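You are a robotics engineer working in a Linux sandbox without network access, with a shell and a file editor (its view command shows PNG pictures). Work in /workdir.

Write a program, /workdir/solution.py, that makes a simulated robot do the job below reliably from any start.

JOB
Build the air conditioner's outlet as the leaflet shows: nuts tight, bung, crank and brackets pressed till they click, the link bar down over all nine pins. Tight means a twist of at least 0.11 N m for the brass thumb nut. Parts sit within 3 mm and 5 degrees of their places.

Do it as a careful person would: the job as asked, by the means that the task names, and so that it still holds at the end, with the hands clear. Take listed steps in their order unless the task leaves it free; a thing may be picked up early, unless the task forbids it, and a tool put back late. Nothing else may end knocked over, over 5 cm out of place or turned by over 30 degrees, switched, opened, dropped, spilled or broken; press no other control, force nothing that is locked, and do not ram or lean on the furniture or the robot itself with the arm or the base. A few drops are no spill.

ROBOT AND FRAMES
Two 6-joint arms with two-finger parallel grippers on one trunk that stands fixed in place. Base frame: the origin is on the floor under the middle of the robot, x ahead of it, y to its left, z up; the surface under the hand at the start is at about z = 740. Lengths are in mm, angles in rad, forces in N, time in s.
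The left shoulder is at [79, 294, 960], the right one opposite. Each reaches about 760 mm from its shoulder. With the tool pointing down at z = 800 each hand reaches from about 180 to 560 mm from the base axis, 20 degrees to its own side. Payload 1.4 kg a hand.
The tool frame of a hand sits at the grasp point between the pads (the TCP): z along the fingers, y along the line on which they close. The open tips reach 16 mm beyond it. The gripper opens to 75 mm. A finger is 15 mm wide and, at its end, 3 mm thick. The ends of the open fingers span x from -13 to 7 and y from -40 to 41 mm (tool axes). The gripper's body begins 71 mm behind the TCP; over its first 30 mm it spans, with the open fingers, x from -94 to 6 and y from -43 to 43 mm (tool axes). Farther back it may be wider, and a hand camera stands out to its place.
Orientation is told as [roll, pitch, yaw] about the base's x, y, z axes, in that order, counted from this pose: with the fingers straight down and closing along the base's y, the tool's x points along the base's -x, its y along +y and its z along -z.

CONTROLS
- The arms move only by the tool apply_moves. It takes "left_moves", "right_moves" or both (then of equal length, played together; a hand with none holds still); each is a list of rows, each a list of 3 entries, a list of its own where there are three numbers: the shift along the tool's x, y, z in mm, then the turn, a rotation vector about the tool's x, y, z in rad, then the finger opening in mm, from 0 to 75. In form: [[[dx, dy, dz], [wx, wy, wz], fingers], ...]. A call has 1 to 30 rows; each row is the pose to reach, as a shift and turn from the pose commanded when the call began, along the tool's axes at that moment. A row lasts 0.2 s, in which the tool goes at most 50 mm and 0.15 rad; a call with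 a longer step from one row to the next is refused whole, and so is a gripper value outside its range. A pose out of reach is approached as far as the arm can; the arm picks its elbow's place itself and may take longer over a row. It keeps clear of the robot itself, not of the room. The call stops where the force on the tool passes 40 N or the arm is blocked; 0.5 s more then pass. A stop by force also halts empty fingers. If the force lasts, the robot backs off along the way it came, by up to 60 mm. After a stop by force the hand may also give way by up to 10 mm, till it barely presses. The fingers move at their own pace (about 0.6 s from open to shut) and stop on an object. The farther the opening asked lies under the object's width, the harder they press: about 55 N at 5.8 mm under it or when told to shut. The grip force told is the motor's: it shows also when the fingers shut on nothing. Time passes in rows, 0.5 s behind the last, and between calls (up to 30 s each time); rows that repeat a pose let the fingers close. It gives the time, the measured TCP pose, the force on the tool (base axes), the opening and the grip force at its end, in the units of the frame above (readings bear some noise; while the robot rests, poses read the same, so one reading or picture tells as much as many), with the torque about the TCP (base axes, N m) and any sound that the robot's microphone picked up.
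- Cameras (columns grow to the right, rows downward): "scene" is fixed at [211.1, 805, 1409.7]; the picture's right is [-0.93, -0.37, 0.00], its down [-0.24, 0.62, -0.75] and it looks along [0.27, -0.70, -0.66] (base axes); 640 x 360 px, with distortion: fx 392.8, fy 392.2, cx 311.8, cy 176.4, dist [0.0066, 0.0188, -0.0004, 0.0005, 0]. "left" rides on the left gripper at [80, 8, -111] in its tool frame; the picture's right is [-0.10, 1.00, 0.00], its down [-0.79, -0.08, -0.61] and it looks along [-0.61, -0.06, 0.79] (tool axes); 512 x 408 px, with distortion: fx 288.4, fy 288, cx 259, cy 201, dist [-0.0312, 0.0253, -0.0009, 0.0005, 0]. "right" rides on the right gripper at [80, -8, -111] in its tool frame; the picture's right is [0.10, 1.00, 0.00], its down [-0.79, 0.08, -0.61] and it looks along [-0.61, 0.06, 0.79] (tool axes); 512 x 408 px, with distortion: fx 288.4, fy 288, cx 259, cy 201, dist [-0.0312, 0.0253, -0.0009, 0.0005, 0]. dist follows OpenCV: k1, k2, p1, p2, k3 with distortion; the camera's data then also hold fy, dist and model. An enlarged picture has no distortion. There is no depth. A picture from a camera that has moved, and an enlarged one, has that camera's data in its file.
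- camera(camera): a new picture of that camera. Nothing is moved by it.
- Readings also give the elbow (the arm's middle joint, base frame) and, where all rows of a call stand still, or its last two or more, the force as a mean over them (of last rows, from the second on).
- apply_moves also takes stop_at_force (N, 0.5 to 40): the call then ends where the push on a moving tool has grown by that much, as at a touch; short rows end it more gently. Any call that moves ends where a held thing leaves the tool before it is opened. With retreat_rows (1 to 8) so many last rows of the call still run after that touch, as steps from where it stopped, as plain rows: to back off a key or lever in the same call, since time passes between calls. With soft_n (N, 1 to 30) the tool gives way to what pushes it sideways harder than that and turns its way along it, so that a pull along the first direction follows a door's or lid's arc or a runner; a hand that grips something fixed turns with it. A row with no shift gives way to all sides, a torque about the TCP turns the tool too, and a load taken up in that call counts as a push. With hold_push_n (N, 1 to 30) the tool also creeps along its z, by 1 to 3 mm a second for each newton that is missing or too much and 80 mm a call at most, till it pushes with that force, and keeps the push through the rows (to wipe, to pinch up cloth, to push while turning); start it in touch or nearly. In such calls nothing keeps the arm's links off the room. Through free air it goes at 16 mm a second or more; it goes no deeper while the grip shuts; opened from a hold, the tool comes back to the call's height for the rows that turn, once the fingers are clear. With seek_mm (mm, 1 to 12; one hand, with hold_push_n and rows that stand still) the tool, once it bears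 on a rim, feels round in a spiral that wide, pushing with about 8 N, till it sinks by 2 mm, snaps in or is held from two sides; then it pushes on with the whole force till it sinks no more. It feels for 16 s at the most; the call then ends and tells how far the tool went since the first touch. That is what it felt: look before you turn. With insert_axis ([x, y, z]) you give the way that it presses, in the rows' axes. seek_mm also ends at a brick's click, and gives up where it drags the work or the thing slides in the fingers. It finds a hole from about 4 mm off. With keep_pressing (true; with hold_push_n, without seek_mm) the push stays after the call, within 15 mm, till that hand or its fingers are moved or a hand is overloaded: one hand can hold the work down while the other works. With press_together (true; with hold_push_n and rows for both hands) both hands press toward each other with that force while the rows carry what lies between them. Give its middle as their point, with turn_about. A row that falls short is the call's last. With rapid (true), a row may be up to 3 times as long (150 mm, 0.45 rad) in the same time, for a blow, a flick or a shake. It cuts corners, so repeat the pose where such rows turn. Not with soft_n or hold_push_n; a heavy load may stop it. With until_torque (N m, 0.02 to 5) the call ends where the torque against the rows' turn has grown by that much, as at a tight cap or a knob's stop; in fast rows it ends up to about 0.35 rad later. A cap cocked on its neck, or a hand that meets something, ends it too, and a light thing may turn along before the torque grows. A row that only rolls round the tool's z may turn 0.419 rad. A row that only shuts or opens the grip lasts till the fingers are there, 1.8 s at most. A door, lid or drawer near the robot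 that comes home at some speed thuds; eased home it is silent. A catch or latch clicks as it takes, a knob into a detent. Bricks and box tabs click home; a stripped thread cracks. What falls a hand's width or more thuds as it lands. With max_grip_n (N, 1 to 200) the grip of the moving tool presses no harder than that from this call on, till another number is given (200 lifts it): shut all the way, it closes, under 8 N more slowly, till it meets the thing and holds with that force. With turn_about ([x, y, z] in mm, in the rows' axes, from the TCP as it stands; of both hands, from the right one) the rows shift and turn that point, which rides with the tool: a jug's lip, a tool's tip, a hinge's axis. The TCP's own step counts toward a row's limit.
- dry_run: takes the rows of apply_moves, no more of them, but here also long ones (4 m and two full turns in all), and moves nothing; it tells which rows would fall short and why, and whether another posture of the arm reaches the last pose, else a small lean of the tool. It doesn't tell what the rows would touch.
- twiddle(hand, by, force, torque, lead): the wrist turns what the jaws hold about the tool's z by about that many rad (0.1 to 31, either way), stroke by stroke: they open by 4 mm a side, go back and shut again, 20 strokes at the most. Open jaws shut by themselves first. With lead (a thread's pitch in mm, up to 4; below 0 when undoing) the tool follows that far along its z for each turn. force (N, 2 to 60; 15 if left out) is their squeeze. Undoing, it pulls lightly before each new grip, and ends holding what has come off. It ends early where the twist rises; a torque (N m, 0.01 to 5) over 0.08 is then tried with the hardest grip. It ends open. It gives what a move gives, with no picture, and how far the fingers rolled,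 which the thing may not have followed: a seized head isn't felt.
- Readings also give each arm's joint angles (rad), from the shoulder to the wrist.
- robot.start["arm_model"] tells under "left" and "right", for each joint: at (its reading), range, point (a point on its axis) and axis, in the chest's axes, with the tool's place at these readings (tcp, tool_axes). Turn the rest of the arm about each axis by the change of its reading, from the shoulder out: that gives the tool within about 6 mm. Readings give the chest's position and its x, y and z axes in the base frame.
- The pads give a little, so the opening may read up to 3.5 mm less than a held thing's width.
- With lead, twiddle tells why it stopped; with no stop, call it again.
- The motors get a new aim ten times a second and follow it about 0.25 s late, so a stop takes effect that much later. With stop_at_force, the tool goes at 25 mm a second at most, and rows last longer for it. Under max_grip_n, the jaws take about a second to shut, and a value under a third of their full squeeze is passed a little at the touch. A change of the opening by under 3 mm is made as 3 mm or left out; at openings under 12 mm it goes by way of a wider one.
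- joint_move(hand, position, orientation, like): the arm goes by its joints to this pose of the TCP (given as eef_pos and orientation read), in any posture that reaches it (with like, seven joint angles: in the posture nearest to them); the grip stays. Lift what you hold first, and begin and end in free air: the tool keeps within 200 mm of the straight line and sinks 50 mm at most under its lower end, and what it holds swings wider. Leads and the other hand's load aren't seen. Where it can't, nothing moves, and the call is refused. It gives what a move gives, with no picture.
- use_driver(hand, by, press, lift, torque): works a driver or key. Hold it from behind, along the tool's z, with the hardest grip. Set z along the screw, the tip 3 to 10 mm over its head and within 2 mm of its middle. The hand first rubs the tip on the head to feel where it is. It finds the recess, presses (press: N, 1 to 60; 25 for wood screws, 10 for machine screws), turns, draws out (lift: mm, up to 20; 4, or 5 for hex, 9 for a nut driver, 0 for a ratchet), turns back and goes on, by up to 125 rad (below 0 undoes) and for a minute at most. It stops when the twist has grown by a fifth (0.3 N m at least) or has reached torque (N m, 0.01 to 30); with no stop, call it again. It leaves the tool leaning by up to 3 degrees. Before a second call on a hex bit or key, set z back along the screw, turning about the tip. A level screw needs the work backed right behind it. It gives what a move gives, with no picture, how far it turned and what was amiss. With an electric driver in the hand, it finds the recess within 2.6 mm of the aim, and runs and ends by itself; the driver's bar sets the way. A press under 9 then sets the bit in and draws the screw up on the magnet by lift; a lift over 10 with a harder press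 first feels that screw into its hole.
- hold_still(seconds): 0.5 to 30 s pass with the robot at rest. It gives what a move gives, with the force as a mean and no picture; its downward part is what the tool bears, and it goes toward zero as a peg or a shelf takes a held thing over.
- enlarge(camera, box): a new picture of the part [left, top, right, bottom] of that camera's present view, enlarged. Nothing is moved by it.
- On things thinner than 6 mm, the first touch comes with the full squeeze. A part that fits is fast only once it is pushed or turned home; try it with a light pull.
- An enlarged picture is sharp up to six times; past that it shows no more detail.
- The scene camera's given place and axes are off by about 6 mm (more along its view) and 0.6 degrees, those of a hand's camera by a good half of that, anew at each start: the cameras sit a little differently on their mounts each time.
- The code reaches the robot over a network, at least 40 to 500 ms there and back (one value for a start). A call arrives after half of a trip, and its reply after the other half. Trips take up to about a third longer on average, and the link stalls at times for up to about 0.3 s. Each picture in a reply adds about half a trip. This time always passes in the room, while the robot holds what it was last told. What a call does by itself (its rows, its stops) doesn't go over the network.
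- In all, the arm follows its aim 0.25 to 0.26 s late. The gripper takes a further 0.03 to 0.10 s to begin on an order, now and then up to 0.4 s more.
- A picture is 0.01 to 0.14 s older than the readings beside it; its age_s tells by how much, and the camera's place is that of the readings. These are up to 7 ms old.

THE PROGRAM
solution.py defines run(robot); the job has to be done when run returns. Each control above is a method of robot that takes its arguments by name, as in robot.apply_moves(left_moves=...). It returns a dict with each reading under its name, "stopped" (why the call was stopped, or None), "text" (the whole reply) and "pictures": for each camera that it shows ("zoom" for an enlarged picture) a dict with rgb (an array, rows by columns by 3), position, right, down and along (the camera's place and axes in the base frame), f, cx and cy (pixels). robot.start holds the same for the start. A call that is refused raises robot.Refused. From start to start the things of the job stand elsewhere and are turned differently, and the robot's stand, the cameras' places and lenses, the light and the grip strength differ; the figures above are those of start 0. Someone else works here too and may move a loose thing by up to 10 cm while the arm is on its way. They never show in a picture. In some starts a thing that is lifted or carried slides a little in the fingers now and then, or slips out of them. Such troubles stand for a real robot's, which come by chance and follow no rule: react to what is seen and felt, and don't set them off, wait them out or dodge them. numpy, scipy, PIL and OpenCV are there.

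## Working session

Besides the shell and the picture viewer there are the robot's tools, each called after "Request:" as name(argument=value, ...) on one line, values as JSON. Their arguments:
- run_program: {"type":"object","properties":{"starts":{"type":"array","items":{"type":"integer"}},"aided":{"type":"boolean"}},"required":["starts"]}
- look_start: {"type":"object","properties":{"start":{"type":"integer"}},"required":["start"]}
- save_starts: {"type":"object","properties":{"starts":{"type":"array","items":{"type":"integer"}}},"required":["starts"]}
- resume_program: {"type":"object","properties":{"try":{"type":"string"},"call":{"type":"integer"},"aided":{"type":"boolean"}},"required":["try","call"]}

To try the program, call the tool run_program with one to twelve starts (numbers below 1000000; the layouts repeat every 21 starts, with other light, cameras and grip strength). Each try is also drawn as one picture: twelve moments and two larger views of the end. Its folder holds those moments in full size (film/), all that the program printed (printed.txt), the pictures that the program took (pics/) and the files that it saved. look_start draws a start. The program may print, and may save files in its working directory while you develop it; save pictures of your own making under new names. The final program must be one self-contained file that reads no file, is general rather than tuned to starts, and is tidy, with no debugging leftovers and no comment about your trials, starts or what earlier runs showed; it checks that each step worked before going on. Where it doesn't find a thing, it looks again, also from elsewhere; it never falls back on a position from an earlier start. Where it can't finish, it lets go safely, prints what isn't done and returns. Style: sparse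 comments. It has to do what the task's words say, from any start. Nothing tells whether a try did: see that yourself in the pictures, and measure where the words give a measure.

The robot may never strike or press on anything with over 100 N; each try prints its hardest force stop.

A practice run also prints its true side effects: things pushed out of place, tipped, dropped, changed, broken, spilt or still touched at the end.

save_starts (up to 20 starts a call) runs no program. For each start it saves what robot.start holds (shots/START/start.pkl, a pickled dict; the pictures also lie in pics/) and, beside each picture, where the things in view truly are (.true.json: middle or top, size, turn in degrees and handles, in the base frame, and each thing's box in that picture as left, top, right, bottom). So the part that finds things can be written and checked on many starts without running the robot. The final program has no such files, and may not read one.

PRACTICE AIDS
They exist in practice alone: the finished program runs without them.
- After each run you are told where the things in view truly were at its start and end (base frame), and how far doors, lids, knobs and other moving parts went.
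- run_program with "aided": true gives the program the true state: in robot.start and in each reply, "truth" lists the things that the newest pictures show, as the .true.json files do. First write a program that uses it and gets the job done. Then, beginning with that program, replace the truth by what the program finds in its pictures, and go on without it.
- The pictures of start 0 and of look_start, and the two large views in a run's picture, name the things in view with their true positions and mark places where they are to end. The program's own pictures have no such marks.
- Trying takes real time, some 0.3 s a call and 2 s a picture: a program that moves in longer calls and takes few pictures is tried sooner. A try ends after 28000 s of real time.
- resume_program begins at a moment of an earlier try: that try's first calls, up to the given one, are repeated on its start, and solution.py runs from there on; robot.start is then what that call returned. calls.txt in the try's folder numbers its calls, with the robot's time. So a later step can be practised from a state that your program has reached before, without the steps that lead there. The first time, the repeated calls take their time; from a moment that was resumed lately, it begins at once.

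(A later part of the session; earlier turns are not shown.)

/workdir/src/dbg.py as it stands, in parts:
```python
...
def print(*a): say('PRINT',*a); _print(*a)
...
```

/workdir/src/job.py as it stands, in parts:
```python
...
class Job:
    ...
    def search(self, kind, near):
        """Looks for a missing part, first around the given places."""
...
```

Request:
run_program(starts=[0,1,5,6,9,13,8,12,16,18,11,4])

```text
start 0: the program ran to its end; ended at 277 s after 167 calls; force stops 0; side effects: none; picture: runs/022_start0/film.png
truly, at the start (base frame, mm): air outlet base middle [519.0, 47.0, 759.0], turned -87.0 degrees; vane middle [681.0, 448.0, 774.0], turned 61.0 degrees; vane middle [334.0, 307.0, 778.0], turned -87.0 degrees; vane middle [277.0, 450.0, 774.0], turned 156.0 degrees; vane middle [384.0, 417.0, 774.0], turned -97.0 degrees; vane middle [476.0, 422.0, 774.0], turned 94.0 degrees; vane middle [270.0, 368.0, 774.0], turned 17.0 degrees; vane middle [572.0, 362.0, 778.0], turned -87.0 degrees; vane middle [730.0, 205.0, 774.0], turned 142.0 degrees; swing motor middle [297.0, -333.0, 755.0], turned -46.0 degrees; link bar middle [306.0, 65.0, 763.0], turned -94.0 degrees; louvre middle [378.0, 60.0, 763.0], turned -94.0 degrees; drain bung middle [480.0, -325.0, 749.0], turned 137.0 degrees; brass thumb nut middle [250.0, 75.0, 747.0], turned -150.0 degrees; brass thumb nut middle [623.0, -145.0, 747.0], turned 91.0 degrees; louvre bracket middle [627.0, -97.0, 746.0], turned -72.0 degrees
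truly, at the end (base frame, mm): air outlet base middle [519.0, 47.0, 759.0], turned -87.0 degrees; vane middle [681.0, 448.0, 774.0], turned 61.0 degrees; vane middle [277.0, 450.0, 774.0], turned 156.0 degrees; vane middle [384.0, 417.0, 774.0], turned -97.0 degrees; vane middle [476.0, 422.0, 774.0], turned 94.0 degrees; vane middle [270.0, 368.0, 774.0], turned 17.0 degrees; vane middle [572.0, 362.0, 778.0], turned -87.0 degrees; vane middle [730.0, 205.0, 774.0], turned 142.0 degrees; brass thumb nut middle [250.0, 75.0, 747.0], turned -150.0 degrees; brass thumb nut middle [623.0, -145.0, 747.0], turned 91.0 degrees; louvre bracket middle [627.0, -97.0, 746.0], turned -72.0 degrees; parts block middle [457.0, -239.0, 753.0], turned -88.0 degrees; air outlet leaflet middle [769.0, -62.0, 873.0], turned -90.0 degrees; ribbed board middle [351.0, 61.0, 749.0], turned -94.0 degrees; fuse block middle [346.0, 592.0, 745.0], turned -90.0 degrees; vane block middle [455.0, 335.0, 747.0], turned -87.0 degrees

start 1: the program ran to its end; ended at 260 s after 163 calls; force stops 0; side effects: none; picture: runs/022_start1/film.png
truly, at the start (base frame, mm): air outlet base middle [476.0, 100.0, 759.0], turned -90.0 degrees; vane middle [197.0, 376.0, 774.0], turned 48.0 degrees; vane middle [263.0, 511.0, 774.0], turned -168.0 degrees; vane middle [408.0, 532.0, 774.0], turned -53.0 degrees; vane middle [594.0, 266.0, 774.0], turned 128.0 degrees; vane middle [473.0, 544.0, 774.0], turned -166.0 degrees; vane middle [325.0, 531.0, 774.0], turned 13.0 degrees; vane middle [612.0, 364.0, 774.0], turned -116.0 degrees; vane middle [518.0, 378.0, 778.0], turned -90.0 degrees; swing motor middle [591.0, -148.0, 755.0], turned -120.0 degrees; link bar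 middle [283.0, 106.0, 763.0], turned -88.0 degrees; louvre middle [356.0, 109.0, 763.0], turned -88.0 degrees; drain bung middle [399.0, -277.0, 749.0], turned -98.0 degrees; brass thumb nut middle [481.0, -186.0, 762.0], turned 169.0 degrees; brass thumb nut middle [311.0, -156.0, 762.0], turned -171.0 degrees; louvre bracket middle [302.0, -291.0, 746.0], turned 61.0 degrees
truly, at the end (base frame, mm): air outlet base middle [476.0, 100.0, 759.0], turned -90.0 degrees; vane middle [197.0, 376.0, 774.0], turned 48.0 degrees; vane middle [263.0, 511.0, 774.0], turned -168.0 degrees; vane middle [408.0, 532.0, 774.0], turned -53.0 degrees; vane middle [594.0, 266.0, 774.0], turned 128.0 degrees; vane middle [473.0, 544.0, 774.0], turned -166.0 degrees; vane middle [325.0, 531.0, 774.0], turned 13.0 degrees; vane middle [612.0, 364.0, 774.0], turned -116.0 degrees; vane middle [518.0, 378.0, 778.0], turned -90.0 degrees; swing motor middle [591.0, -148.0, 755.0], turned -120.0 degrees; link bar middle [283.0, 106.0, 763.0], turned -88.0 degrees; louvre middle [356.0, 109.0, 763.0], turned -88.0 degrees; drain bung middle [399.0, -277.0, 749.0], turned -98.0 degrees; brass thumb nut middle [481.0, -186.0, 762.0], turned 169.0 degrees; brass thumb nut middle [311.0, -156.0, 762.0], turned -171.0 degrees; louvre bracket middle [302.0, -291.0, 746.0], turned 61.0 degrees

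start 5: the program ran to its end; ended at 235 s after 169 calls; force stops 0; side effects: none; picture: runs/022_start5/film.png
truly, at the start (base frame, mm): air outlet base middle [501.0, 59.0, 759.0], turned -96.0 degrees; vane middle [309.0, 457.0, 774.0], turned -47.0 degrees; vane middle [201.0, 201.0, 774.0], turned 0.0 degrees; vane middle [251.0, 260.0, 774.0], turned -79.0 degrees; vane middle [586.0, 436.0, 774.0], turned -81.0 degrees; vane middle [222.0, 460.0, 774.0], turned -19.0 degrees; vane middle [441.0, 462.0, 774.0], turned 143.0 degrees; vane middle [517.0, 362.0, 778.0], turned -90.0 degrees; vane middle [517.0, 318.0, 778.0], turned -90.0 degrees; swing motor middle [296.0, -328.0, 755.0], turned 31.0 degrees; link bar middle [252.0, 29.0, 763.0], turned -88.0 degrees; louvre middle [325.0, 32.0, 763.0], turned -88.0 degrees; drain bung middle [205.0, -94.0, 749.0], turned 86.0 degrees; brass thumb nut middle [588.0, -261.0, 747.0], turned -126.0 degrees; brass thumb nut middle [434.0, -314.0, 747.0], turned 134.0 degrees; louvre bracket middle [379.0, -170.0, 746.0], turned 110.0 degrees
truly, at the end (base frame, mm): air outlet base middle [501.0, 59.0, 759.0], turned -96.0 degrees; vane middle [309.0, 457.0, 774.0], turned -47.0 degrees; vane middle [201.0, 201.0, 774.0], turned 0.0 degrees; vane middle [251.0, 260.0, 774.0], turned -79.0 degrees; vane middle [222.0, 460.0, 774.0], turned -19.0 degrees; vane middle [441.0, 462.0, 774.0], turned 143.0 degrees; vane middle [517.0, 362.0, 778.0], turned -90.0 degrees; vane middle [517.0, 318.0, 778.0], turned -90.0 degrees; swing motor middle [296.0, -328.0, 755.0], turned 31.0 degrees; link bar middle [252.0, 29.0, 763.0], turned -88.0 degrees; louvre middle [325.0, 32.0, 763.0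], turned -88.0 degrees; brass thumb nut middle [588.0, -261.0, 747.0], turned -126.0 degrees; brass thumb nut middle [434.0, -314.0, 747.0], turned 134.0 degrees; louvre bracket middle [379.0, -170.0, 746.0], turned 110.0 degrees; louvre bracket middle [552.0, -335.0, 746.0], turned -138.0 degrees; crank middle [368.0, -261.0, 761.0], turned 29.0 degrees

start 6: the program ran to its end; ended at 250 s after 163 calls; force stops 0; side effects: none; picture: runs/022_start6/film.png
truly, at the start (base frame, mm): air outlet base middle [503.0, -26.0, 759.0], turned -90.0 degrees; vane middle [260.0, 269.0, 774.0], turned 151.0 degrees; vane middle [313.0, 402.0, 774.0], turned 60.0 degrees; vane middle [432.0, 423.0, 774.0], turned -72.0 degrees; vane middle [518.0, 440.0, 774.0], turned 50.0 degrees; vane middle [497.0, 379.0, 774.0], turned 102.0 degrees; vane middle [611.0, 167.0, 774.0], turned 26.0 degrees; vane middle [626.0, -41.0, 774.0], turned -29.0 degrees; vane middle [607.0, 433.0, 774.0], turned 110.0 degrees; swing motor middle [627.0, -125.0, 755.0], turned 55.0 degrees; link bar middle [289.0, 17.0, 763.0], turned -89.0 degrees; louvre middle [362.0, 18.0, 763.0], turned -89.0 degrees; drain bung middle [304.0, -211.0, 749.0], turned -128.0 degrees; brass thumb nut middle [391.0, -251.0, 747.0], turned -124.0 degrees; brass thumb nut middle [385.0, -410.0, 747.0], turned 50.0 degrees; louvre bracket middle [642.0, -274.0, 746.0], turned 94.0 degrees
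truly, at the end (base frame, mm): air outlet base middle [503.0, -26.0, 759.0], turned -90.0 degrees; vane middle [260.0, 269.0, 774.0], turned 151.0 degrees; vane middle [313.0, 402.0, 774.0], turned 60.0 degrees; vane middle [432.0, 423.0, 774.0], turned -72.0 degrees; vane middle [518.0, 440.0, 774.0], turned 50.0 degrees; vane middle [497.0, 379.0, 774.0], turned 102.0 degrees; vane middle [611.0, 167.0, 774.0], turned 26.0 degrees; vane middle [607.0, 433.0, 774.0], turned 110.0 degrees; swing motor middle [627.0, -125.0, 755.0], turned 55.0 degrees; link bar middle [289.0, 17.0, 763.0], turned -89.0 degrees; louvre middle [362.0, 18.0, 763.0], turned -89.0 degrees; drain bung middle [304.0, -211.0, 749.0], turned -128.0 degrees; brass thumb nut middle [391.0, -251.0, 747.0], turned -124.0 degrees; brass thumb nut middle [385.0, -410.0, 747.0], turned 50.0 degrees; louvre bracket middle [642.0, -274.0, 746.0], turned 94.0 degrees; louvre bracket middle [503.0, -419.0, 746.0], turned 143.0 degrees

start 9: the program ran to its end; ended at 840 s after 415 calls; force stops 0; side effects: none; picture: runs/022_start9/film.png
truly, at the start (base frame, mm): air outlet base middle [509.0, 117.0, 759.0], turned -90.0 degrees; vane middle [510.0, 530.0, 774.0], turned -155.0 degrees; vane middle [435.0, 524.0, 774.0], turned -8.0 degrees; vane middle [355.0, 547.0, 774.0], turned 132.0 degrees; vane middle [694.0, 414.0, 774.0], turned -8.0 degrees; vane middle [488.0, 416.0, 778.0], turned -91.0 degrees; vane middle [588.0, 510.0, 774.0], turned -103.0 degrees; vane middle [568.0, 414.0, 778.0], turned -91.0 degrees; vane middle [567.0, 370.0, 778.0], turned -91.0 degrees; swing motor middle [674.0, -161.0, 755.0], turned -125.0 degrees; link bar middle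 [287.0, 71.0, 763.0], turned -92.0 degrees; louvre middle [360.0, 69.0, 763.0], turned -92.0 degrees; drain bung middle [251.0, -218.0, 749.0], turned 37.0 degrees; brass thumb nut middle [620.0, -40.0, 747.0], turned 145.0 degrees; brass thumb nut middle [532.0, -310.0, 747.0], turned 175.0 degrees; louvre bracket middle [475.0, -123.0, 746.0], turned 177.0 degrees
truly, at the end (base frame, mm): air outlet base middle [492.0, 116.0, 759.0], turned -100.0 degrees; vane middle [510.0, 530.0, 774.0], turned -155.0 degrees; vane middle [435.0, 524.0, 774.0], turned -8.0 degrees; vane middle [355.0, 547.0, 774.0], turned 132.0 degrees; vane middle [694.0, 414.0, 774.0], turned -8.0 degrees; vane middle [488.0, 416.0, 778.0], turned -91.0 degrees; vane middle [588.0, 510.0, 774.0], turned -103.0 degrees; vane middle [568.0, 414.0, 778.0], turned -91.0 degrees; vane middle [567.0, 370.0, 778.0], turned -91.0 degrees; swing motor middle [476.0, -43.0, 759.0], turned -100.0 degrees; link bar middle [287.0, 71.0, 763.0], turned -92.0 degrees; louvre middle [360.0, 69.0, 763.0], turned -92.0 degrees; brass thumb nut middle [471.0, -68.0, 773.0], turned -124.0 degrees; brass thumb nut middle [481.0, -17.0, 770.0], turned 61.0 degrees; louvre bracket middle [475.0, -123.0, 746.0], turned 177.0 degrees; parts block middle [436.0, -207.0, 753.0], turned -90.0 degrees
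again: the motor does not lie as it did
TIME UP

start 13: the program ran to its end; ended at 938 s after 385 calls; force stops 0; side effects: none; picture: runs/022_start13/film.png
truly, at the start (base frame, mm): air outlet base middle [504.0, -15.0, 759.0], turned -90.0 degrees; vane middle [315.0, 434.0, 774.0], turned -170.0 degrees; vane middle [261.0, 322.0, 774.0], turned -18.0 degrees; vane middle [407.0, 312.0, 778.0], turned -90.0 degrees; vane middle [261.0, 211.0, 774.0], turned 102.0 degrees; vane middle [697.0, 334.0, 774.0], turned -127.0 degrees; vane middle [506.0, 399.0, 774.0], turned 108.0 degrees; vane middle [360.0, 405.0, 774.0], turned 159.0 degrees; vane middle [631.0, 76.0, 774.0], turned -6.0 degrees; swing motor middle [716.0, -298.0, 755.0], turned 61.0 degrees; link bar middle [313.0, 20.0, 763.0], turned -90.0 degrees; louvre middle [386.0, 20.0, 763.0], turned -90.0 degrees; drain bung middle [636.0, -237.0, 749.0], turned -63.0 degrees; brass thumb nut middle [541.0, -386.0, 747.0], turned 122.0 degrees; brass thumb nut middle [273.0, -307.0, 747.0], turned -42.0 degrees; louvre bracket middle [257.0, -165.0, 746.0], turned 132.0 degrees
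truly, at the end (base frame, mm): air outlet base middle [493.0, 6.0, 759.0], turned -97.0 degrees; vane middle [315.0, 434.0, 774.0], turned -170.0 degrees; vane middle [261.0, 322.0, 774.0], turned -18.0 degrees; vane middle [407.0, 312.0, 778.0], turned -90.0 degrees; vane middle [261.0, 211.0, 774.0], turned 102.0 degrees; vane middle [697.0, 334.0, 774.0], turned -127.0 degrees; vane middle [506.0, 399.0, 774.0], turned 108.0 degrees; vane middle [360.0, 405.0, 774.0], turned 159.0 degrees; swing motor middle [716.0, -298.0, 755.0], turned 61.0 degrees; link bar middle [308.0, 22.0, 763.0], turned -91.0 degrees; louvre middle [384.0, 19.0, 763.0], turned -94.0 degrees; drain bung middle [636.0, -237.0, 749.0], turned -63.0 degrees; brass thumb nut middle [483.0, -178.0, 770.0], turned -26.0 degrees; brass thumb nut middle [489.0, -127.0, 770.0], turned -141.0 degrees; louvre bracket middle [257.0, -165.0, 746.0], turned 132.0 degrees; louvre bracket middle [318.0, -407.0, 746.0], turned -119.0 degrees
again: no grip reaches the motor and its place
again: no grip reaches the motor and its place
again: no grip reaches the motor and its place
again: no grip reaches the motor and its place
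again: no grip reaches the motor and its place
not done: motor
again: the nut has left the fingers
again: the nut is not where it seemed to be

start 8: the program ran to its end; ended at 564 s after 279 calls; force stops 0; side effects: none; picture: runs/022_start8/film.png
truly, at the start (base frame, mm): air outlet base middle [472.0, 30.0, 759.0], turned -88.0 degrees; vane middle [272.0, 462.0, 774.0], turned -134.0 degrees; vane middle [217.0, 97.0, 774.0], turned 12.0 degrees; vane middle [582.0, 216.0, 774.0], turned -162.0 degrees; vane middle [342.0, 466.0, 774.0], turned -168.0 degrees; vane middle [604.0, 457.0, 774.0], turned -149.0 degrees; vane middle [535.0, 457.0, 774.0], turned -161.0 degrees; vane middle [215.0, 218.0, 774.0], turned -11.0 degrees; vane middle [610.0, 360.0, 774.0], turned 152.0 degrees; swing motor middle [234.0, -189.0, 755.0], turned 165.0 degrees; link bar middle [266.0, 50.0, 763.0], turned -90.0 degrees; louvre middle [339.0, 50.0, 763.0], turned -90.0 degrees; drain bung middle [570.0, -57.0, 749.0], turned -141.0 degrees; brass thumb nut middle [587.0, -8.0, 747.0], turned -6.0 degrees; brass thumb nut middle [471.0, -210.0, 762.0], turned -104.0 degrees; louvre bracket middle [240.0, -349.0, 746.0], turned 114.0 degrees
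truly, at the end (base frame, mm): air outlet base middle [471.0, 30.0, 759.0], turned -88.0 degrees; vane middle [475.0, 216.0, 777.0], turned -88.0 degrees; vane middle [217.0, 97.0, 774.0], turned 12.0 degrees; vane middle [480.0, 96.0, 777.0], turned -88.0 degrees; vane middle [477.0, 175.0, 777.0], turned -88.0 degrees; vane middle [604.0, 457.0, 774.0], turned -149.0 degrees; vane middle [479.0, 136.0, 777.0], turned -88.0 degrees; vane middle [215.0, 218.0, 774.0], turned -11.0 degrees; vane middle [610.0, 360.0, 774.0], turned 152.0 degrees; swing motor middle [234.0, -189.0, 755.0], turned 165.0 degrees; link bar middle [266.0, 50.0, 763.0], turned -90.0 degrees; louvre middle [339.0, 50.0, 763.0], turned -90.0 degrees; drain bung middle [570.0, -57.0, 749.0], turned -141.0 degrees; brass thumb nut middle [587.0, -8.0, 747.0], turned -6.0 degrees; brass thumb nut middle [471.0, -210.0, 762.0], turned -104.0 degrees; louvre bracket middle [240.0, -349.0, 746.0], turned 114.0 degrees

start 12: the program ran to its end; ended at 576 s after 274 calls; force stops 0; side effects: none; picture: runs/022_start12/film.png
truly, at the start (base frame, mm): air outlet base middle [539.0, 119.0, 759.0], turned -89.0 degrees; vane middle [242.0, 278.0, 774.0], turned -27.0 degrees; vane middle [231.0, 141.0, 774.0], turned -157.0 degrees; vane middle [357.0, 412.0, 778.0], turned -90.0 degrees; vane middle [600.0, 372.0, 774.0], turned 168.0 degrees; vane middle [454.0, 471.0, 774.0], turned 49.0 degrees; vane middle [283.0, 513.0, 774.0], turned -111.0 degrees; vane middle [641.0, 441.0, 774.0], turned -17.0 degrees; vane middle [695.0, 420.0, 774.0], turned 156.0 degrees; swing motor middle [686.0, -253.0, 755.0], turned -77.0 degrees; link bar middle [324.0, 102.0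, 763.0], turned -94.0 degrees; louvre middle [397.0, 97.0, 763.0], turned -94.0 degrees; drain bung middle [592.0, -278.0, 749.0], turned 50.0 degrees; brass thumb nut middle [542.0, -150.0, 762.0], turned 3.0 degrees; brass thumb nut middle [350.0, -304.0, 747.0], turned -1.0 degrees; louvre bracket middle [248.0, -280.0, 746.0], turned -1.0 degrees
truly, at the end (base frame, mm): air outlet base middle [525.0, 118.0, 759.0], turned -87.0 degrees; vane middle [554.0, 341.0, 754.0], turned -63.0 degrees; vane middle [530.0, 223.0, 777.0], turned -87.0 degrees; vane middle [532.0, 183.0, 777.0], turned -87.0 degrees; vane middle [600.0, 372.0, 774.0], turned 168.0 degrees; vane middle [525.0, 303.0, 777.0], turned -87.0 degrees; vane middle [528.0, 263.0, 777.0], turned -87.0 degrees; vane middle [641.0, 441.0, 774.0], turned -17.0 degrees; vane middle [695.0, 420.0, 774.0], turned 156.0 degrees; swing motor middle [686.0, -253.0, 755.0], turned -77.0 degrees; link bar middle [324.0, 102.0, 763.0], turned -94.0 degrees; louvre middle [397.0, 97.0, 763.0], turned -94.0 degrees; drain bung middle [592.0, -278.0, 749.0], turned 50.0 degrees; brass thumb nut middle [542.0, -150.0, 762.0], turned 3.0 degrees; brass thumb nut middle [350.0, -304.0, 747.0], turned -1.0 degrees; louvre bracket middle [248.0, -280.0, 746.0], turned -1.0 degrees
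again: the vane has left the fingers
again: the vane is not where it seemed to be

start 16: the program ran to its end; ended at 458 s after 237 calls; force stops 0; side effects: none; picture: runs/022_start16/film.png
truly, at the start (base frame, mm): air outlet base middle [516.0, 69.0, 759.0], turned -90.0 degrees; vane middle [252.0, 58.0, 774.0], turned 6.0 degrees; vane middle [319.0, 480.0, 774.0], turned 120.0 degrees; vane middle [407.0, 362.0, 778.0], turned -90.0 degrees; vane middle [382.0, 451.0, 774.0], turned 173.0 degrees; vane middle [472.0, 469.0, 774.0], turned -154.0 degrees; vane middle [487.0, 318.0, 778.0], turned -90.0 degrees; vane middle [660.0, 398.0, 774.0], turned -12.0 degrees; vane middle [667.0, 463.0, 774.0], turned 45.0 degrees; swing motor middle [365.0, -329.0, 755.0], turned -71.0 degrees; link bar middle [317.0, 70.0, 763.0], turned -90.0 degrees; louvre middle [390.0, 69.0, 763.0], turned -90.0 degrees; drain bung middle [444.0, -169.0, 749.0], turned -124.0 degrees; brass thumb nut middle [653.0, -284.0, 747.0], turned -17.0 degrees; louvre bracket middle [718.0, -298.0, 746.0], turned 138.0 degrees; louvre bracket middle [622.0, -46.0, 746.0], turned -122.0 degrees
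truly, at the end (base frame, mm): air outlet base middle [516.0, 69.0, 759.0], turned -90.0 degrees; vane middle [252.0, 58.0, 774.0], turned 6.0 degrees; vane middle [319.0, 480.0, 774.0], turned 120.0 degrees; vane middle [407.0, 362.0, 778.0], turned -90.0 degrees; vane middle [382.0, 451.0, 774.0], turned 173.0 degrees; vane middle [472.0, 469.0, 774.0], turned -154.0 degrees; vane middle [487.0, 318.0, 778.0], turned -90.0 degrees; vane middle [660.0, 398.0, 774.0], turned -12.0 degrees; vane middle [667.0, 463.0, 774.0], turned 45.0 degrees; swing motor middle [365.0, -329.0, 755.0], turned -71.0 degrees; link bar middle [317.0, 70.0, 763.0], turned -90.0 degrees; louvre middle [389.0, 70.0, 763.0], turned -91.0 degrees; drain bung middle [558.0, 89.0, 754.0], turned -93.0 degrees; brass thumb nut middle [653.0, -284.0, 747.0], turned -17.0 degrees; louvre bracket middle [718.0, -298.0, 746.0], turned 138.0 degrees; louvre bracket middle [478.0, -126.0, 762.0], turned -89.0 degrees
again: no grip reaches the bracket and its place
again: no grip reaches the bracket and its place
again: no grip reaches the bracket and its place
again: no grip reaches the bracket and its place
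again: no grip reaches the bracket and its place
not done: bracket
again: the arm was stopped
again: the louvre does not lie as it did
again: the louvre does not lie as it did
again: the louvre does not lie as it did
again: the louvre does not lie as it did
not done: louvre

start 18: the program ran to its end; ended at 564 s after 328 calls; force stops 0; side effects: none; picture: runs/022_start18/film.png
truly, at the start (base frame, mm): air outlet base middle [476.0, 100.0, 759.0], turned -90.0 degrees; vane middle [297.0, 408.0, 778.0], turned -94.0 degrees; vane middle [294.0, 364.0, 778.0], turned -94.0 degrees; vane middle [666.0, 516.0, 774.0], turned 65.0 degrees; vane middle [228.0, 292.0, 774.0], turned 8.0 degrees; vane middle [574.0, 246.0, 774.0], turned -37.0 degrees; vane middle [227.0, 442.0, 774.0], turned -28.0 degrees; vane middle [430.0, 502.0, 774.0], turned 33.0 degrees; vane middle [342.0, 500.0, 774.0], turned -140.0 degrees; swing motor middle [373.0, -288.0, 755.0], turned 178.0 degrees; link bar middle [266.0, 100.0, 763.0], turned -90.0 degrees; louvre middle [339.0, 100.0, 763.0], turned -90.0 degrees; drain bung middle [214.0, 78.0, 749.0], turned 73.0 degrees; brass thumb nut middle [314.0, -286.0, 747.0], turned 133.0 degrees; brass thumb nut middle [386.0, -67.0, 747.0], turned 125.0 degrees; louvre bracket middle [488.0, -278.0, 746.0], turned 178.0 degrees
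truly, at the end (base frame, mm): air outlet base middle [476.0, 100.0, 759.0], turned -90.0 degrees; vane middle [297.0, 408.0, 778.0], turned -94.0 degrees; vane middle [294.0, 364.0, 778.0], turned -94.0 degrees; vane middle [666.0, 516.0, 774.0], turned 65.0 degrees; vane middle [228.0, 292.0, 774.0], turned 8.0 degrees; vane middle [574.0, 246.0, 774.0], turned -37.0 degrees; vane middle [227.0, 442.0, 774.0], turned -28.0 degrees; vane middle [430.0, 502.0, 774.0], turned 33.0 degrees; vane middle [342.0, 500.0, 774.0], turned -140.0 degrees; swing motor middle [373.0, -288.0, 755.0], turned 178.0 degrees; link bar middle [266.0, 100.0, 763.0], turned -90.0 degrees; louvre middle [437.0, 98.0, 771.0], turned -90.0 degrees; drain bung middle [517.0, 120.0, 755.0], turned -30.0 degrees; brass thumb nut middle [314.0, -286.0, 747.0], turned 133.0 degrees; brass thumb nut middle [386.0, -67.0, 747.0], turned 125.0 degrees; louvre bracket middle [438.0, -95.0, 762.0], turned -90.0 degrees
again: the bung is not where it seemed to be

start 11: the program ran to its end; ended at 529 s after 279 calls; force stops 0; side effects: none; picture: runs/022_start11/film.png
truly, at the start (base frame, mm): air outlet base middle [470.0, 51.0, 759.0], turned -92.0 degrees; vane middle [249.0, 351.0, 778.0], turned -89.0 degrees; vane middle [372.0, 468.0, 774.0], turned -176.0 degrees; vane middle [568.0, 466.0, 774.0], turned -78.0 degrees; vane middle [268.0, 465.0, 774.0], turned 40.0 degrees; vane middle [409.0, 354.0, 778.0], turned -89.0 degrees; vane middle [582.0, 362.0, 774.0], turned -126.0 degrees; vane middle [575.0, 161.0, 774.0], turned -5.0 degrees; vane middle [320.0, 449.0, 774.0], turned -167.0 degrees; swing motor middle [219.0, -309.0, 755.0], turned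 -162.0 degrees; link bar middle [265.0, 35.0, 763.0], turned -89.0 degrees; louvre middle [338.0, 36.0, 763.0], turned -89.0 degrees; drain bung middle [213.0, -231.0, 749.0], turned 1.0 degrees; brass thumb nut middle [394.0, -350.0, 747.0], turned -176.0 degrees; brass thumb nut middle [208.0, -100.0, 747.0], turned -100.0 degrees; louvre bracket middle [608.0, -306.0, 746.0], turned 99.0 degrees
truly, at the end (base frame, mm): air outlet base middle [471.0, 53.0, 759.0], turned -92.0 degrees; vane middle [249.0, 351.0, 778.0], turned -89.0 degrees; vane middle [372.0, 468.0, 774.0], turned -176.0 degrees; vane middle [568.0, 466.0, 774.0], turned -78.0 degrees; vane middle [268.0, 465.0, 774.0], turned 40.0 degrees; vane middle [409.0, 354.0, 778.0], turned -89.0 degrees; vane middle [582.0, 362.0, 774.0], turned -126.0 degrees; vane middle [575.0, 161.0, 774.0], turned -5.0 degrees; vane middle [320.0, 449.0, 774.0], turned -167.0 degrees; swing motor middle [219.0, -309.0, 755.0], turned -162.0 degrees; link bar middle [265.0, 35.0, 763.0], turned -89.0 degrees; louvre middle [431.0, 51.0, 771.0], turned -92.0 degrees; drain bung middle [513.0, 71.0, 754.0], turned 179.0 degrees; brass thumb nut middle [394.0, -350.0, 747.0], turned -176.0 degrees; brass thumb nut middle [208.0, -100.0, 747.0], turned -100.0 degrees; louvre bracket middle [426.0, -141.0, 762.0], turned 89.0 degrees

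start 4: the program ran to its end; ended at 589 s after 363 calls; force stops 0; side effects: none; picture: runs/022_start4/film.png
truly, at the start (base frame, mm): air outlet base middle [547.0, -62.0, 759.0], turned 91.0 degrees; vane middle [338.0, 255.0, 778.0], turned -86.0 degrees; vane middle [341.0, 211.0, 778.0], turned -86.0 degrees; vane middle [379.0, 394.0, 774.0], turned -29.0 degrees; vane middle [267.0, 228.0, 774.0], turned -162.0 degrees; vane middle [462.0, 343.0, 774.0], turned 102.0 degrees; vane middle [272.0, 44.0, 774.0], turned 157.0 degrees; vane middle [679.0, -64.0, 774.0], turned 1.0 degrees; vane middle [727.0, 212.0, 774.0], turned -137.0 degrees; swing motor middle [650.0, -356.0, 755.0], turned -175.0 degrees; link bar middle [343.0, -79.0, 763.0], turned -85.0 degrees; louvre middle [416.0, -73.0, 763.0], turned -85.0 degrees; drain bung middle [271.0, -333.0, 749.0], turned 113.0 degrees; brass thumb nut middle [352.0, -464.0, 747.0], turned 1.0 degrees; brass thumb nut middle [361.0, -316.0, 762.0], turned 147.0 degrees; louvre bracket middle [492.0, -350.0, 762.0], turned -7.0 degrees
truly, at the end (base frame, mm): air outlet base middle [547.0, -61.0, 759.0], turned 91.0 degrees; vane middle [338.0, 255.0, 778.0], turned -86.0 degrees; vane middle [341.0, 211.0, 778.0], turned -86.0 degrees; vane middle [379.0, 394.0, 774.0], turned -29.0 degrees; vane middle [267.0, 228.0, 774.0], turned -162.0 degrees; vane middle [462.0, 343.0, 774.0], turned 102.0 degrees; vane middle [272.0, 44.0, 774.0], turned 157.0 degrees; vane middle [679.0, -64.0, 774.0], turned 1.0 degrees; vane middle [727.0, 212.0, 774.0], turned -137.0 degrees; swing motor middle [650.0, -356.0, 755.0], turned -175.0 degrees; link bar middle [343.0, -79.0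, 763.0], turned -85.0 degrees; louvre middle [416.0, -85.0, 763.0], turned -87.0 degrees; drain bung middle [505.0, -82.0, 754.0], turned -173.0 degrees; brass thumb nut middle [352.0, -464.0, 747.0], turned 1.0 degrees; brass thumb nut middle [361.0, -316.0, 762.0], turned 147.0 degrees; louvre bracket middle [589.0, -255.0, 762.0], turned -89.0 degrees
again: the bracket is not where it seemed to be
again: no grip reaches the bracket and its place
again: no grip reaches the bracket and its place
again: no grip reaches the bracket and its place
again: no grip reaches the bracket and its place
not done: bracket
again: the arm was stopped
again: the arm was stopped
again: the arm was stopped
again: the arm was stopped
again: the arm was stopped
not done: louvre
```

```bash
cd /workdir; grep -h "lash left" runs/022_start0/out.txt | cut -c11-100 | sed 's/ lash left//'; echo; grep -h "lash right" runs/022_start1/out.txt | cut -c11-100| sed 's/ lash right//' ; for s in 9 13 8 12; do grep -h TRIAL runs/022_start$s/out.txt | cut -c16-120; done
```

```text
ash left step cmd t1.0 z0.0 read t0.9 r0.1 z-0.1 dev t-0.64 r0.11 z-0.09 sc0.99 F t-0.9 r3
ash left step cmd t2.0 z0.0 read t2.2 r-0.9 z-0.7 dev t-0.57 r0.14 z-0.36 sc0.99 F t0.3 r3
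ash left step cmd t3.0 z0.0 read t2.9 r-0.2 z-0.2 dev t-0.44 r0.32 z0.23 sc0.99 F t0.4 r-5
ash left step cmd t4.0 z0.0 read t4.4 r-0.1 z-0.0 dev t-0.63 r0.30 z0.07 sc0.99 F t-0.7 r-
ash left step cmd t5.0 z0.0 read t5.1 r-0.4 z-0.2 dev t-0.41 r0.28 z0.04 sc0.99 F t-0.1 r2
ash left step cmd t6.0 z0.0 read t5.9 r-0.8 z-0.6 dev t-0.65 r0.23 z-0.27 sc0.99 F t-0.8 r
ash left step cmd t5.0 z0.0 read t5.0 r-1.2 z-0.7 dev t0.24 r0.38 z0.09 sc0.99 F t0.5 r-2.
ash left step cmd t4.0 z0.0 read t4.3 r-0.9 z-0.4 dev t0.84 r0.19 z-0.12 sc0.99 F t0.5 r0.
ash left step cmd t3.0 z0.0 read t4.0 r0.1 z0.4 dev t1.03 r0.18 z0.49 sc0.99 F t-0.0 r-2.6
ash left step cmd t2.0 z0.0 read t2.9 r-0.3 z-0.0 dev t1.66 r0.34 z0.37 sc0.99 F t0.5 r0.9
ash left step cmd t1.0 z0.0 read t2.0 r0.9 z0.1 dev t1.45 r0.45 z0.14 sc0.99 F t1.2 r-2.2 
ash left step cmd t0.0 z0.0 read t0.8 r1.1 z-0.1 dev t1.64 r0.37 z0.40 sc0.99 F t0.8 r-2.1
ash left step cmd t-1.0 z0.0 read t-0.6 r0.6 z-0.0 dev t1.43 r0.55 z0.08 sc0.99 F t0.8 r1.
ash left step cmd t-2.0 z0.0 read t-0.8 r0.2 z-0.3 dev t1.32 r0.46 z0.10 sc0.99 F t0.2 r-1
ash left step cmd t-3.0 z0.0 read t-2.6 r-0.5 z-0.5 dev t1.77 r-0.93 z-1.34 sc0.97 F t-0.5
ash left step cmd t-2.0 z0.0 read t-1.5 r-0.8 z-1.2 dev t0.58 r0.43 z0.25 sc0.99 F t0.9 r-
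ash left step cmd t-1.0 z0.0 read t-1.1 r0.4 z-0.0 dev t0.09 r0.57 z0.51 sc0.98 F t0.5 r-6
ash left step cmd t0.0 z0.0 read t-0.6 r0.4 z-0.0 dev t-0.36 r0.28 z0.13 sc0.97 F t-0.3 r0
ash left step cmd t1.0 z0.0 read t0.8 r-0.5 z0.1 dev t-0.93 r0.42 z0.15 sc0.99 F t-0.8 r3.
ash left stir cmd t1.0 z0.0 read t1.6 r0.2 z0.4 dev t-1.02 r0.37 z0.08 sc0.99 F t0.0 r-4.3
ash left stir cmd t1.0 z0.0 read t1.4 r-0.2 z-0.0 dev t-0.83 r0.18 z-0.04 sc0.99 F t-1.0 r
ash left stir cmd t1.0 z0.0 read t0.6 r-1.1 z-0.8 dev t-0.02 r0.48 z0.01 sc0.99 F t0.9 r3.
ash left stir cmd t1.0 z0.0 read t1.3 r0.6 z0.7 dev t-0.58 r0.48 z0.51 sc0.99 F t0.5 r-3.1
ash left stir cmd t1.0 z0.0 read t1.3 r-1.1 z-0.8 dev t-0.63 r0.54 z0.01 sc0.99 F t-0.6 r3
ash left stir cmd t1.0 z0.0 read t1.1 r1.2 z0.4 dev t-0.25 r0.63 z0.50 sc0.99 F t-0.5 r-3.
ash left stir cmd t1.0 z0.0 read t1.2 r0.1 z-0.3 dev t-0.34 r0.36 z-0.04 sc0.99 F t-0.5 r3
ash left stir cmd t1.0 z0.0 read t0.7 r-0.2 z-0.5 dev t0.18 r0.28 z0.09 sc0.99 F t-1.1 r-1

ash right from1 cmd t0.0 z8.0 read t-0.4 r-0.8 z7.2 dev t-0.13 r0.35 z-0.99 sc0.92 F t-0.9
ash right down cmd t0.0 z0.0 read t-0.3 r-0.4 z1.6 dev t-0.01 r0.69 z-0.53 sc0.89 F t-0.1 
ash right up cmd t0.0 z8.0 read t0.2 r1.2 z8.5 dev t-0.09 r0.45 z-0.78 sc0.98 F t-0.6 r-3.
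ash right radial cmd t-0.0 z8.0 read t0.1 r1.6 z7.2 dev t0.13 r0.38 z-1.19 sc0.96 F t0.1 r
ash right on cmd t1.0 z8.0 read t0.9 r2.4 z8.2 dev t-0.39 r0.47 z-0.63 sc0.95 F t-0.1 r-3.
ash right back cmd t-0.0 z8.0 read t0.3 r1.6 z7.9 dev t0.23 r0.40 z-1.05 sc0.94 F t-0.5 r2
ash right from-1 cmd t0.0 z8.0 read t0.2 r-0.4 z6.7 dev t1.75 r0.62 z-1.07 sc0.94 F t0.3 r
ash right down cmd t0.0 z0.0 read t0.6 r0.2 z1.7 dev t1.17 r0.59 z-0.75 sc0.94 F t-0.1 r0.
ash right up cmd t0.0 z8.0 read t0.7 r0.2 z7.4 dev t1.03 r0.56 z-1.27 sc0.95 F t0.7 r-1.4 
ash right radial cmd t-0.0 z8.0 read t0.8 r2.6 z8.8 dev t0.87 r1.01 z-0.64 sc0.96 F t0.9 r
ash right on cmd t-1.0 z8.0 read t-0.3 r2.8 z8.7 dev t1.75 r0.81 z-0.58 sc0.96 F t0.7 r-2.
ash right back cmd t-0.0 z8.0 read t-0.0 r2.9 z8.7 dev t1.44 r0.87 z-0.67 sc0.95 F t-0.4 r
ash right from1 cmd t0.0 z8.0 read t-0.7 r0.0 z6.9 dev t-0.58 r0.55 z-0.82 sc0.94 F t-0.5 
ash right down cmd t0.0 z0.0 read t-0.1 r-0.2 z0.7 dev t-0.39 r0.84 z-0.64 sc0.93 F t0.8 r
ash right up cmd t0.0 z8.0 read t0.1 r-0.5 z6.7 dev t-0.56 r0.51 z-1.23 sc0.93 F t-0.1 r0.
ash right radial cmd t-0.0 z8.0 read t-0.3 r1.8 z8.1 dev t-0.14 r0.38 z-1.59 sc0.95 F t0.4
ash right on cmd t1.0 z8.0 read t0.8 r1.7 z7.4 dev t-0.49 r0.45 z-1.30 sc0.95 F t-0.1 r3.0
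ash right back cmd t-0.0 z8.0 read t-0.0 r1.4 z7.6 dev t0.31 r0.72 z-1.47 sc0.96 F t-0.1 r
ash right from-1 cmd t0.0 z8.0 read t0.2 r-0.0 z7.7 dev t1.85 r0.67 z-1.24 sc0.93 F t0.7 r
ash right down cmd t0.0 z0.0 read t0.0 r-0.7 z0.2 dev t1.75 r0.95 z-0.76 sc0.93 F t0.2 r-3
ash right up cmd t0.0 z8.0 read t0.9 r0.3 z8.0 dev t0.80 r0.79 z-1.02 sc0.95 F t-1.0 r-1.9
ash right radial cmd t-0.0 z8.0 read t0.7 r2.7 z9.4 dev t0.74 r0.89 z-0.84 sc0.96 F t-0.4 
ash right on cmd t-1.0 z8.0 read t-0.9 r1.4 z7.9 dev t1.24 r0.70 z-1.08 sc0.97 F t0.4 r2.4
ash right back cmd t-0.0 z8.0 read t-0.3 r2.8 z8.4 dev t0.50 r0.82 z-0.63 sc0.95 F t-0.5 r
nut peck 0 IN depth3.6 [-0.2 -0.2] base moved [ 0.3 -0.3] tilt2
nut seek 1.8 out depth-0.2 [ 1.2 -1.7] base moved [-1.7 -0.1] tilt2
nut spiral 1.3 IN depth5.1 [-0.3 -0.3] base moved [-2.8 -1.2] tilt2
nut peck 0 out depth-1.0 [-5.1 -2. ] base moved [-0.3 -1. ] tilt2
nut seek 1.8 IN depth9.4 [-0.1  0.2] base moved [-2.3  1.3] tilt2
nut spiral 1.3 out depth-0.8 [2.2 3.3] base moved [ 0.3 -1.2] tilt2
nut peck 0 out depth1.6 [0.3 0.4] base moved [-0.1  0.2] tilt2
nut seek 0 IN depth11.8 [-0.6  1.1] base moved [-4.9 -6. ] tilt3
nut spiral 0 out depth1.2 [2.7 2.9] base moved [-3.9 -5.1] tilt3
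nut peck 0 out depth0.9 [-2.1 -1.2] base moved [-0.1 -0.2] tilt3
nut seek 2.5 out depth0.9 [-2.1 -1.4] base moved [ 1.1 -1.1] tilt2
nut spiral 0 IN depth6.9 [-1.1  0.5] base moved [-1.   0.4] tilt2
nut peck 0 IN depth2.7 [-0.3 -0.5] base moved [ 0.7 -0.4] tilt0
vane peck 0 out depth1.6 [-1.   0.6] base moved [0.4 0.6] tilt19
vane seek 1.8 out depth1.2 [ 1.5 -2.3] base moved [1.3 1. ] tilt17
vane spiral 1.3 out depth1.3 [-9.1  0.8] base moved [ 0.2 -0.4] tilt18
vane peck 0 out depth1.4 [-7.4  0.8] base moved [0.6 0.5] tilt18
vane seek 1.8 out depth1.3 [2.3 2.6] base moved [ 0.1 -0.2] tilt18
vane spiral 1.3 out depth1.8 [-0.5  2.1] base moved [-0.8 -1.8] tilt19
vane peck 0 out depth1.7 [-2.6  0.7] base moved [0.3 0.2] tilt19
vane seek 0 out depth1.4 [ 0.5 -0.4] base moved [0.7 0.4] tilt18
vane spiral 0 out depth1.9 [-0.4 -0.9] base moved [-0.4 -0.3] tilt19
vane peck 0 out depth2.0 [-0.9 -0.6] base moved [ 0.3 -0.2] tilt19
vane seek 2.5 out depth1.4 [-0.7 -1.1] base moved [1.3 1.2] tilt18
vane spiral 0 out depth1.9 [-1.2  0.9] base moved [ 0.2 -0.3] tilt19
vane peck 0 IN depth3.3 [ 0.1 -0. ] base moved [ 0.2 -0.2] tilt20
vane seek 1.8 IN depth9.9 [ 1.1 -0.3] base moved [-1.  1.] tilt19
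vane spiral 1.3 IN depth6.3 [ 0.2 -0.3] base moved [-0.8  0.1] tilt19
vane peck 0 out depth0.3 [-2.4 -0.2] base moved [0.2 0.1] tilt19
vane seek 1.8 IN depth10.1 [ 1.3 -0.1] base moved [-3.   0.3] tilt19
vane spiral 1.3 IN depth4.1 [0.3 0.3] base moved [-2.4  0.4] tilt19
vane peck 0 out depth0.4 [-2.6  1.1] base moved [-0.2 -0.3] tilt19
vane seek 0 IN depth10.1 [ 0.6 -0.3] base moved [-2.  -0.6] tilt20
vane spiral 0 IN depth3.6 [0.5 0.3] base moved [-0.2 -0.6] tilt20
vane peck 0 IN depth3.2 [0.5 0.2] base moved [ 0.  -0.3] tilt20
vane seek 2.5 IN depth10.5 [ 1.4 -0.3] base moved [ 0.1 -0.3] tilt20
vane spiral 0 IN depth3.1 [ 1.3 -0.3] base moved [ 0.  -0.1] tilt20
```

```bash
cd /workdir && grep -n -m1 "place w\|TRIAL" runs/022_start8/out.txt | head -1; awk '/picked/{f=1} f' runs/022_start8/out.txt | head -34 | cut -c6-230; awk '/TRIAL/{n++} n==12' runs/022_start8/out.txt | head -24 | cut -c6-150
```

```text
74: 168 c39 TRIAL vane peck 0 out depth1.6 [-1.   0.6] base moved [0.4 0.6] tilt19
c34  picked inhand [-1.4 -0.1 -0.7 -0.  -1.3  0. ]
c36       trim [-0.2  0.3  0.7] 0.3
c36     v33 see base 0.94/257 s0 [-0.7  0.2 -0.2  0.  -0.   0.1] 
c36     v34 see base 1.00/238 s1 [ 0.  -0.   0.1  0.  -0.1  0. ] 
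c36     v34 held vane 0.73/43 s1 [-0.2  0.   0.4  0.1  0.6 -0.1] 
c37       trim [-0.  -0.9  0.5] 0.3
c37     v35 see base 0.99/217 s2 [-0.3 -0.7 -0.2  0.  -0.1 -0.1] 
c37     v35 held vane 0.69/47 s1 [-0.3 -0.   0.5  0.1  0.3 -0.1] 
c38     v36 see base 0.97/212 s0 [ 0.2  0.1 -1.2  0.1 -0.   0.1] 
c38     v36 held vane 0.68/49 s0 [-0.2 -0.   0.3  0.1  0.2 -0.1] 
c39     v37 see base 0.95/239 s2 [ 0.7  0.7  0.4  0.  -0.1 -0. ] 
c39 TRIAL vane peck 0 out depth1.6 [-1.   0.6] base moved [0.4 0.6] tilt19
c40       trim [0.1 0.2 0.1] 0.1
c40     v38 see base 0.97/219 s3 [-0.6 -0.9 -0.1  0.  -0.  -0.1] 
c40     v38 held vane 0.74/47 s0 [-0.3 -0.   0.5  0.1  0.4 -0.1] 
c42     ! l F [-2.3  1.3  6.3] M [0.08, -0.08, -0.03] z799.6 w 1.6 the left tool went since the first touch: [0.1, -0.1, -0.3]
c42     v39 see base 0.96/215 s1 [-1.1  0.1 -2.  -0.1  0.3  0.1] 
c42     v39 held vane 0.69/48 s0 [-0.2 -0.   0.4  0.1  0.3 -0.1] 
c43     v40 see base 0.93/282 s3 [ 1.3  1.5 -0.6  0.   0.1  0.2] 
c43 TRIAL vane seek 1.8 out depth1.2 [ 1.5 -2.3] base moved [1.3 1. ] tilt17
c44     v41 see base 0.94/214 s4 [-0.2  0.6 -0.4  0.  -0.   0.1] 
c44     v41 held vane 0.72/50 s0 [-0.1 -0.   0.2  0.1  0.4 -0. ] 
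c45     v42 see base 0.96/213 s1 [-0.8 -0.5 -2.   0.1  0.1 -0.1] 
c45     v42 held vane 0.74/50 s0 [-0.1  0.1  0.1  0.   0.3 -0. ] 
c46     v43 see base 0.94/276 s0 [ 0.2 -0.4  0.2 -0.  -0.  -0.1] 
c46 TRIAL vane spiral 1.3 out depth1.3 [-9.1  0.8] base moved [ 0.2 -0.4] tilt18
c47       trim [-8.3  0.8 -5. ] 2.0
c47     v44 see base 0.96/212 s3 [-0.6 -0.1 -0.1  0.  -0.   0. ] 
c47     v44 held vane 0.76/50 s0 [-0.1  0.   0.2  0.1  0.1 -0. ] 
c48     v45 see base 0.96/211 s0 [ 0.4  1.1 -1.4  0.1  0.   0.1] 
c48     v45 held vane 0.75/50 s0 [-0.1 -0.   0.1  0.1  0.2 -0.1] 
c49     v46 see base 0.94/261 s1 [ 0.7  0.6  0.2  0.  -0.   0.1] 
c49 TRIAL vane peck 0 out depth1.4 [-7.4  0.8] base moved [0.6 0.5] tilt18
c50       trim [-3.1  1.2 -3.1] 1.2
c76 TRIAL vane spiral 0 out depth1.9 [-1.2  0.9] base moved [ 0.2 -0.3] tilt19
c76  place w 1.6 50.3
c78       trim [-2.2  1.9 -3.7] 1.3
c78     v71 see base 0.96/254 s0 [-0.5  0.2 -0.  -0.  -0.  -0.1] 
c78     v72 see base 0.99/232 s0 [ 0.1 -0.   0.1 -0.  -0.1  0. ] 
c78     v72 held vane 0.76/45 s0 [-0.1 -0.   0.2  0.   0.1  0. ] 
c79       trim [-0.8  0.6 -0.3] 0.2
c79     v73 see base 0.99/219 s2 [-0.9 -1.1 -0.2  0.  -0.  -0.2] 
c79     v73 held vane 0.69/47 s0 [-0.1 -0.   0.3  0.   0.2 -0. ] 
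c79    misfit [ 1.8 -0.2] [-0.2  1.7] F [array([-0.8,  1.3,  0.3])]
c80     v74 see base 0.97/214 s0 [-0.4 -0.6 -0.9  0.1  0.  -0. ] 
c80     v74 held vane 0.73/49 s0 [-0.   0.   0.1 -0.   0.1  0. ] 
c80    misfit [1.7 7.9] [-0.2  1.6] F [array([-0.4,  1.6,  4.8])]
c81     v75 see base 0.97/212 s0 [-0.1  0.4 -1.7  0.   0.2  0.2] 
c81     v75 held vane 0.74/49 s0 [ 0.1  0.   0.  -0.   0.2  0.1] 
c81    misfit [1.5 8. ] [0.1 1.4] F [array([-5.2,  1.8,  9.1])]
c82     v76 see base 0.95/247 s2 [ 0.3 -0.7  0.5 -0.  -0.1 -0. ] 
c83       trim [-0.1  1.3 -0.6] 0.5
c83     v77 see base 0.99/219 s5 [-0.3  0.4 -0.6  0.   0.1  0.1] 
c83     v77 held vane 0.70/47 s0 [-0.1  0.   0.1 -0.   0.2 -0. ] 
c83    misfit [ 1.2 -0.1] [0.1 1.2] F [array([-0.6,  0.4,  0.5])]
c84     v78 see base 0.98/214 s0 [-0.3 -0.4 -0.9  0.1 -0.   0. ] 
c84     v78 held vane 0.74/48 s0 [-0.   0.   0.1 -0.   0.   0. ] 
c84    misfit [0.9 8. ] [-0.2  0.8] F [array([ 0.3, -0.4,  4.7])]
```

```bash
cd /workdir && python - <<'P'
import re,numpy as np
for s in (0,5,1,6):
  for h in('left','right'):
    R=[[float(x) for x in re.search(r'cmd t(\S+) z(\S+) read t(\S+) r(\S+) z(\S+) dev t(\S+) r(\S+) z(\S+) .*R(\d+)',l).groups()] for l in open(f'runs/022_start{s}/out.txt') if 'lash '+h in l]
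    R=np.array(R); w=np.ptp(np.percentile(R[:,5],[8,92])); 
    print(s,h,'R',R[0,8],'width %.2f mm  %.3f deg'%(w,np.degrees(w/R[0,8])),'slope r %.2f z %.2f'%(np.polyfit(R[:,3],R[:,6],1)[0],np.polyfit(R[:,4]-R[:,1],R[:,7],1)[0]),'sd dev r %.2f z %.2f'%(R[:,6].std(),R[:,7].std()))
P
grep -h "c[0-9]* PRINT\|  ! \|^.\{5,11\} carry\|FIT \|measure" runs/022_start16/out.txt | cut -c6-200 | awk '/FIT bracket/{f=1} f' | grep -v "! . F.*w [0-9.]*$" | head -30;  grep -h "stopped\|Stopped\|STOP" runs/022_start4/out.txt | head -3 | cut -c1-330
```

```text
0 left R 472.0 width 2.44 mm  0.296 deg slope r 0.10 z 0.37 sd dev r 0.28 z 0.36
0 right R 513.0 width 2.64 mm  0.294 deg slope r -0.01 z -0.05 sd dev r 0.28 z 0.26
5 left R 474.0 width 2.58 mm  0.312 deg slope r 0.09 z 0.29 sd dev r 0.17 z 0.30
5 right R 479.0 width 2.73 mm  0.327 deg slope r 0.28 z 0.14 sd dev r 0.27 z 0.23
1 left R 428.0 width 2.24 mm  0.300 deg slope r 0.05 z 0.17 sd dev r 0.20 z 0.21
1 right R 491.0 width 2.25 mm  0.263 deg slope r 0.03 z 0.22 sd dev r 0.19 z 0.30
6 left R 483.0 width 2.43 mm  0.288 deg slope r 0.06 z 0.24 sd dev r 0.16 z 0.28
6 right R 470.0 width 2.28 mm  0.278 deg slope r 0.05 z 0.17 sd dev r 0.28 z 0.25
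c56 FIT bracket [-195.   -39.     4.7] cpu34
c59 PRINT again: no grip reaches the bracket and its place
c60 PRINT again: no grip reaches the bracket and its place
c61 PRINT again: no grip reaches the bracket and its place
c62 PRINT again: no grip reaches the bracket and its place
c63 PRINT again: no grip reaches the bracket and its place
c63 PRINT not done: bracket
c63 FIT bracket [195.  -39.    4.7] cpu103
c64  carry bracket right w30.0 cost17.4 from [626.  -40.7 758.2] y-122 t39 to [ 480.  -340.2  758.6] y-90 t40 table
c81  carry bracket right w30.0 cost10.0 from [ 481.  -325.7  757.5] y88 t45 to [ 563.9 -234.3  781. ] y90 t45 parts block
c98  carry bracket right w30.0 cost2.5 from [ 560.8 -222.   784.1] y91 t1 to [ 478.4 -125.6  780.7] y91 t0 base
c118     ! r F [ 2.6  2.  22. ] M [-0.37, 0.29, -0.04] z773.1 w 29.2 heard: snap
c124  measure bracket [195.6 -39.1   4.1] [ 0.  -1.4  0.2] ray [-4.   0.   9.1] base [516.8  69.8] -89.6
c124 FIT louvre [  0.  -39.   27.5] cpu127
c127  carry louvre left w42.0 cost2.5 from [389.5  68.9 769.2] y90 t2 to [477.3  69.2 776.6] y91 t0 base
c133     ! l F [ 2.4 -1.5 -0.7] M [0.0, -0.01, 0.04] z808.2 w 3.6 stopped in row 5 (left hand): the held thing left the tool; the commanded pose is now the measured one
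c135 PRINT again: the arm was stopped
c137  carry louvre left w42.0 cost2.5 from [381.7  68.9 800.7] y89 t3 to [477.3  69.1 776.6] y90 t0 base
c138 PRINT again: the louvre does not lie as it did
c139  carry louvre left w42.0 cost2.5 from [380.7  67.2 798.3] y89 t3 to [477.2  69.  776.6] y90 t0 base
c140 PRINT again: the louvre does not lie as it did
c141  carry louvre left w42.0 cost2.5 from [381.2  63.5 796.4] y89 t4 to [477.2  68.9 776.6] y90 t0 base
c142 PRINT again: the louvre does not lie as it did
c143  carry louvre left w42.0 cost2.5 from [381.4  61.1 795. ] y89 t4 to [477.2  68.9 776.6] y90 t0 base
c144 PRINT again: the louvre does not lie as it did
c144 PRINT not done: louvre
 400 c145 PRINT again: the arm was stopped
 444 c163 PRINT again: the arm was stopped
 491 c181 PRINT again: the arm was stopped
```

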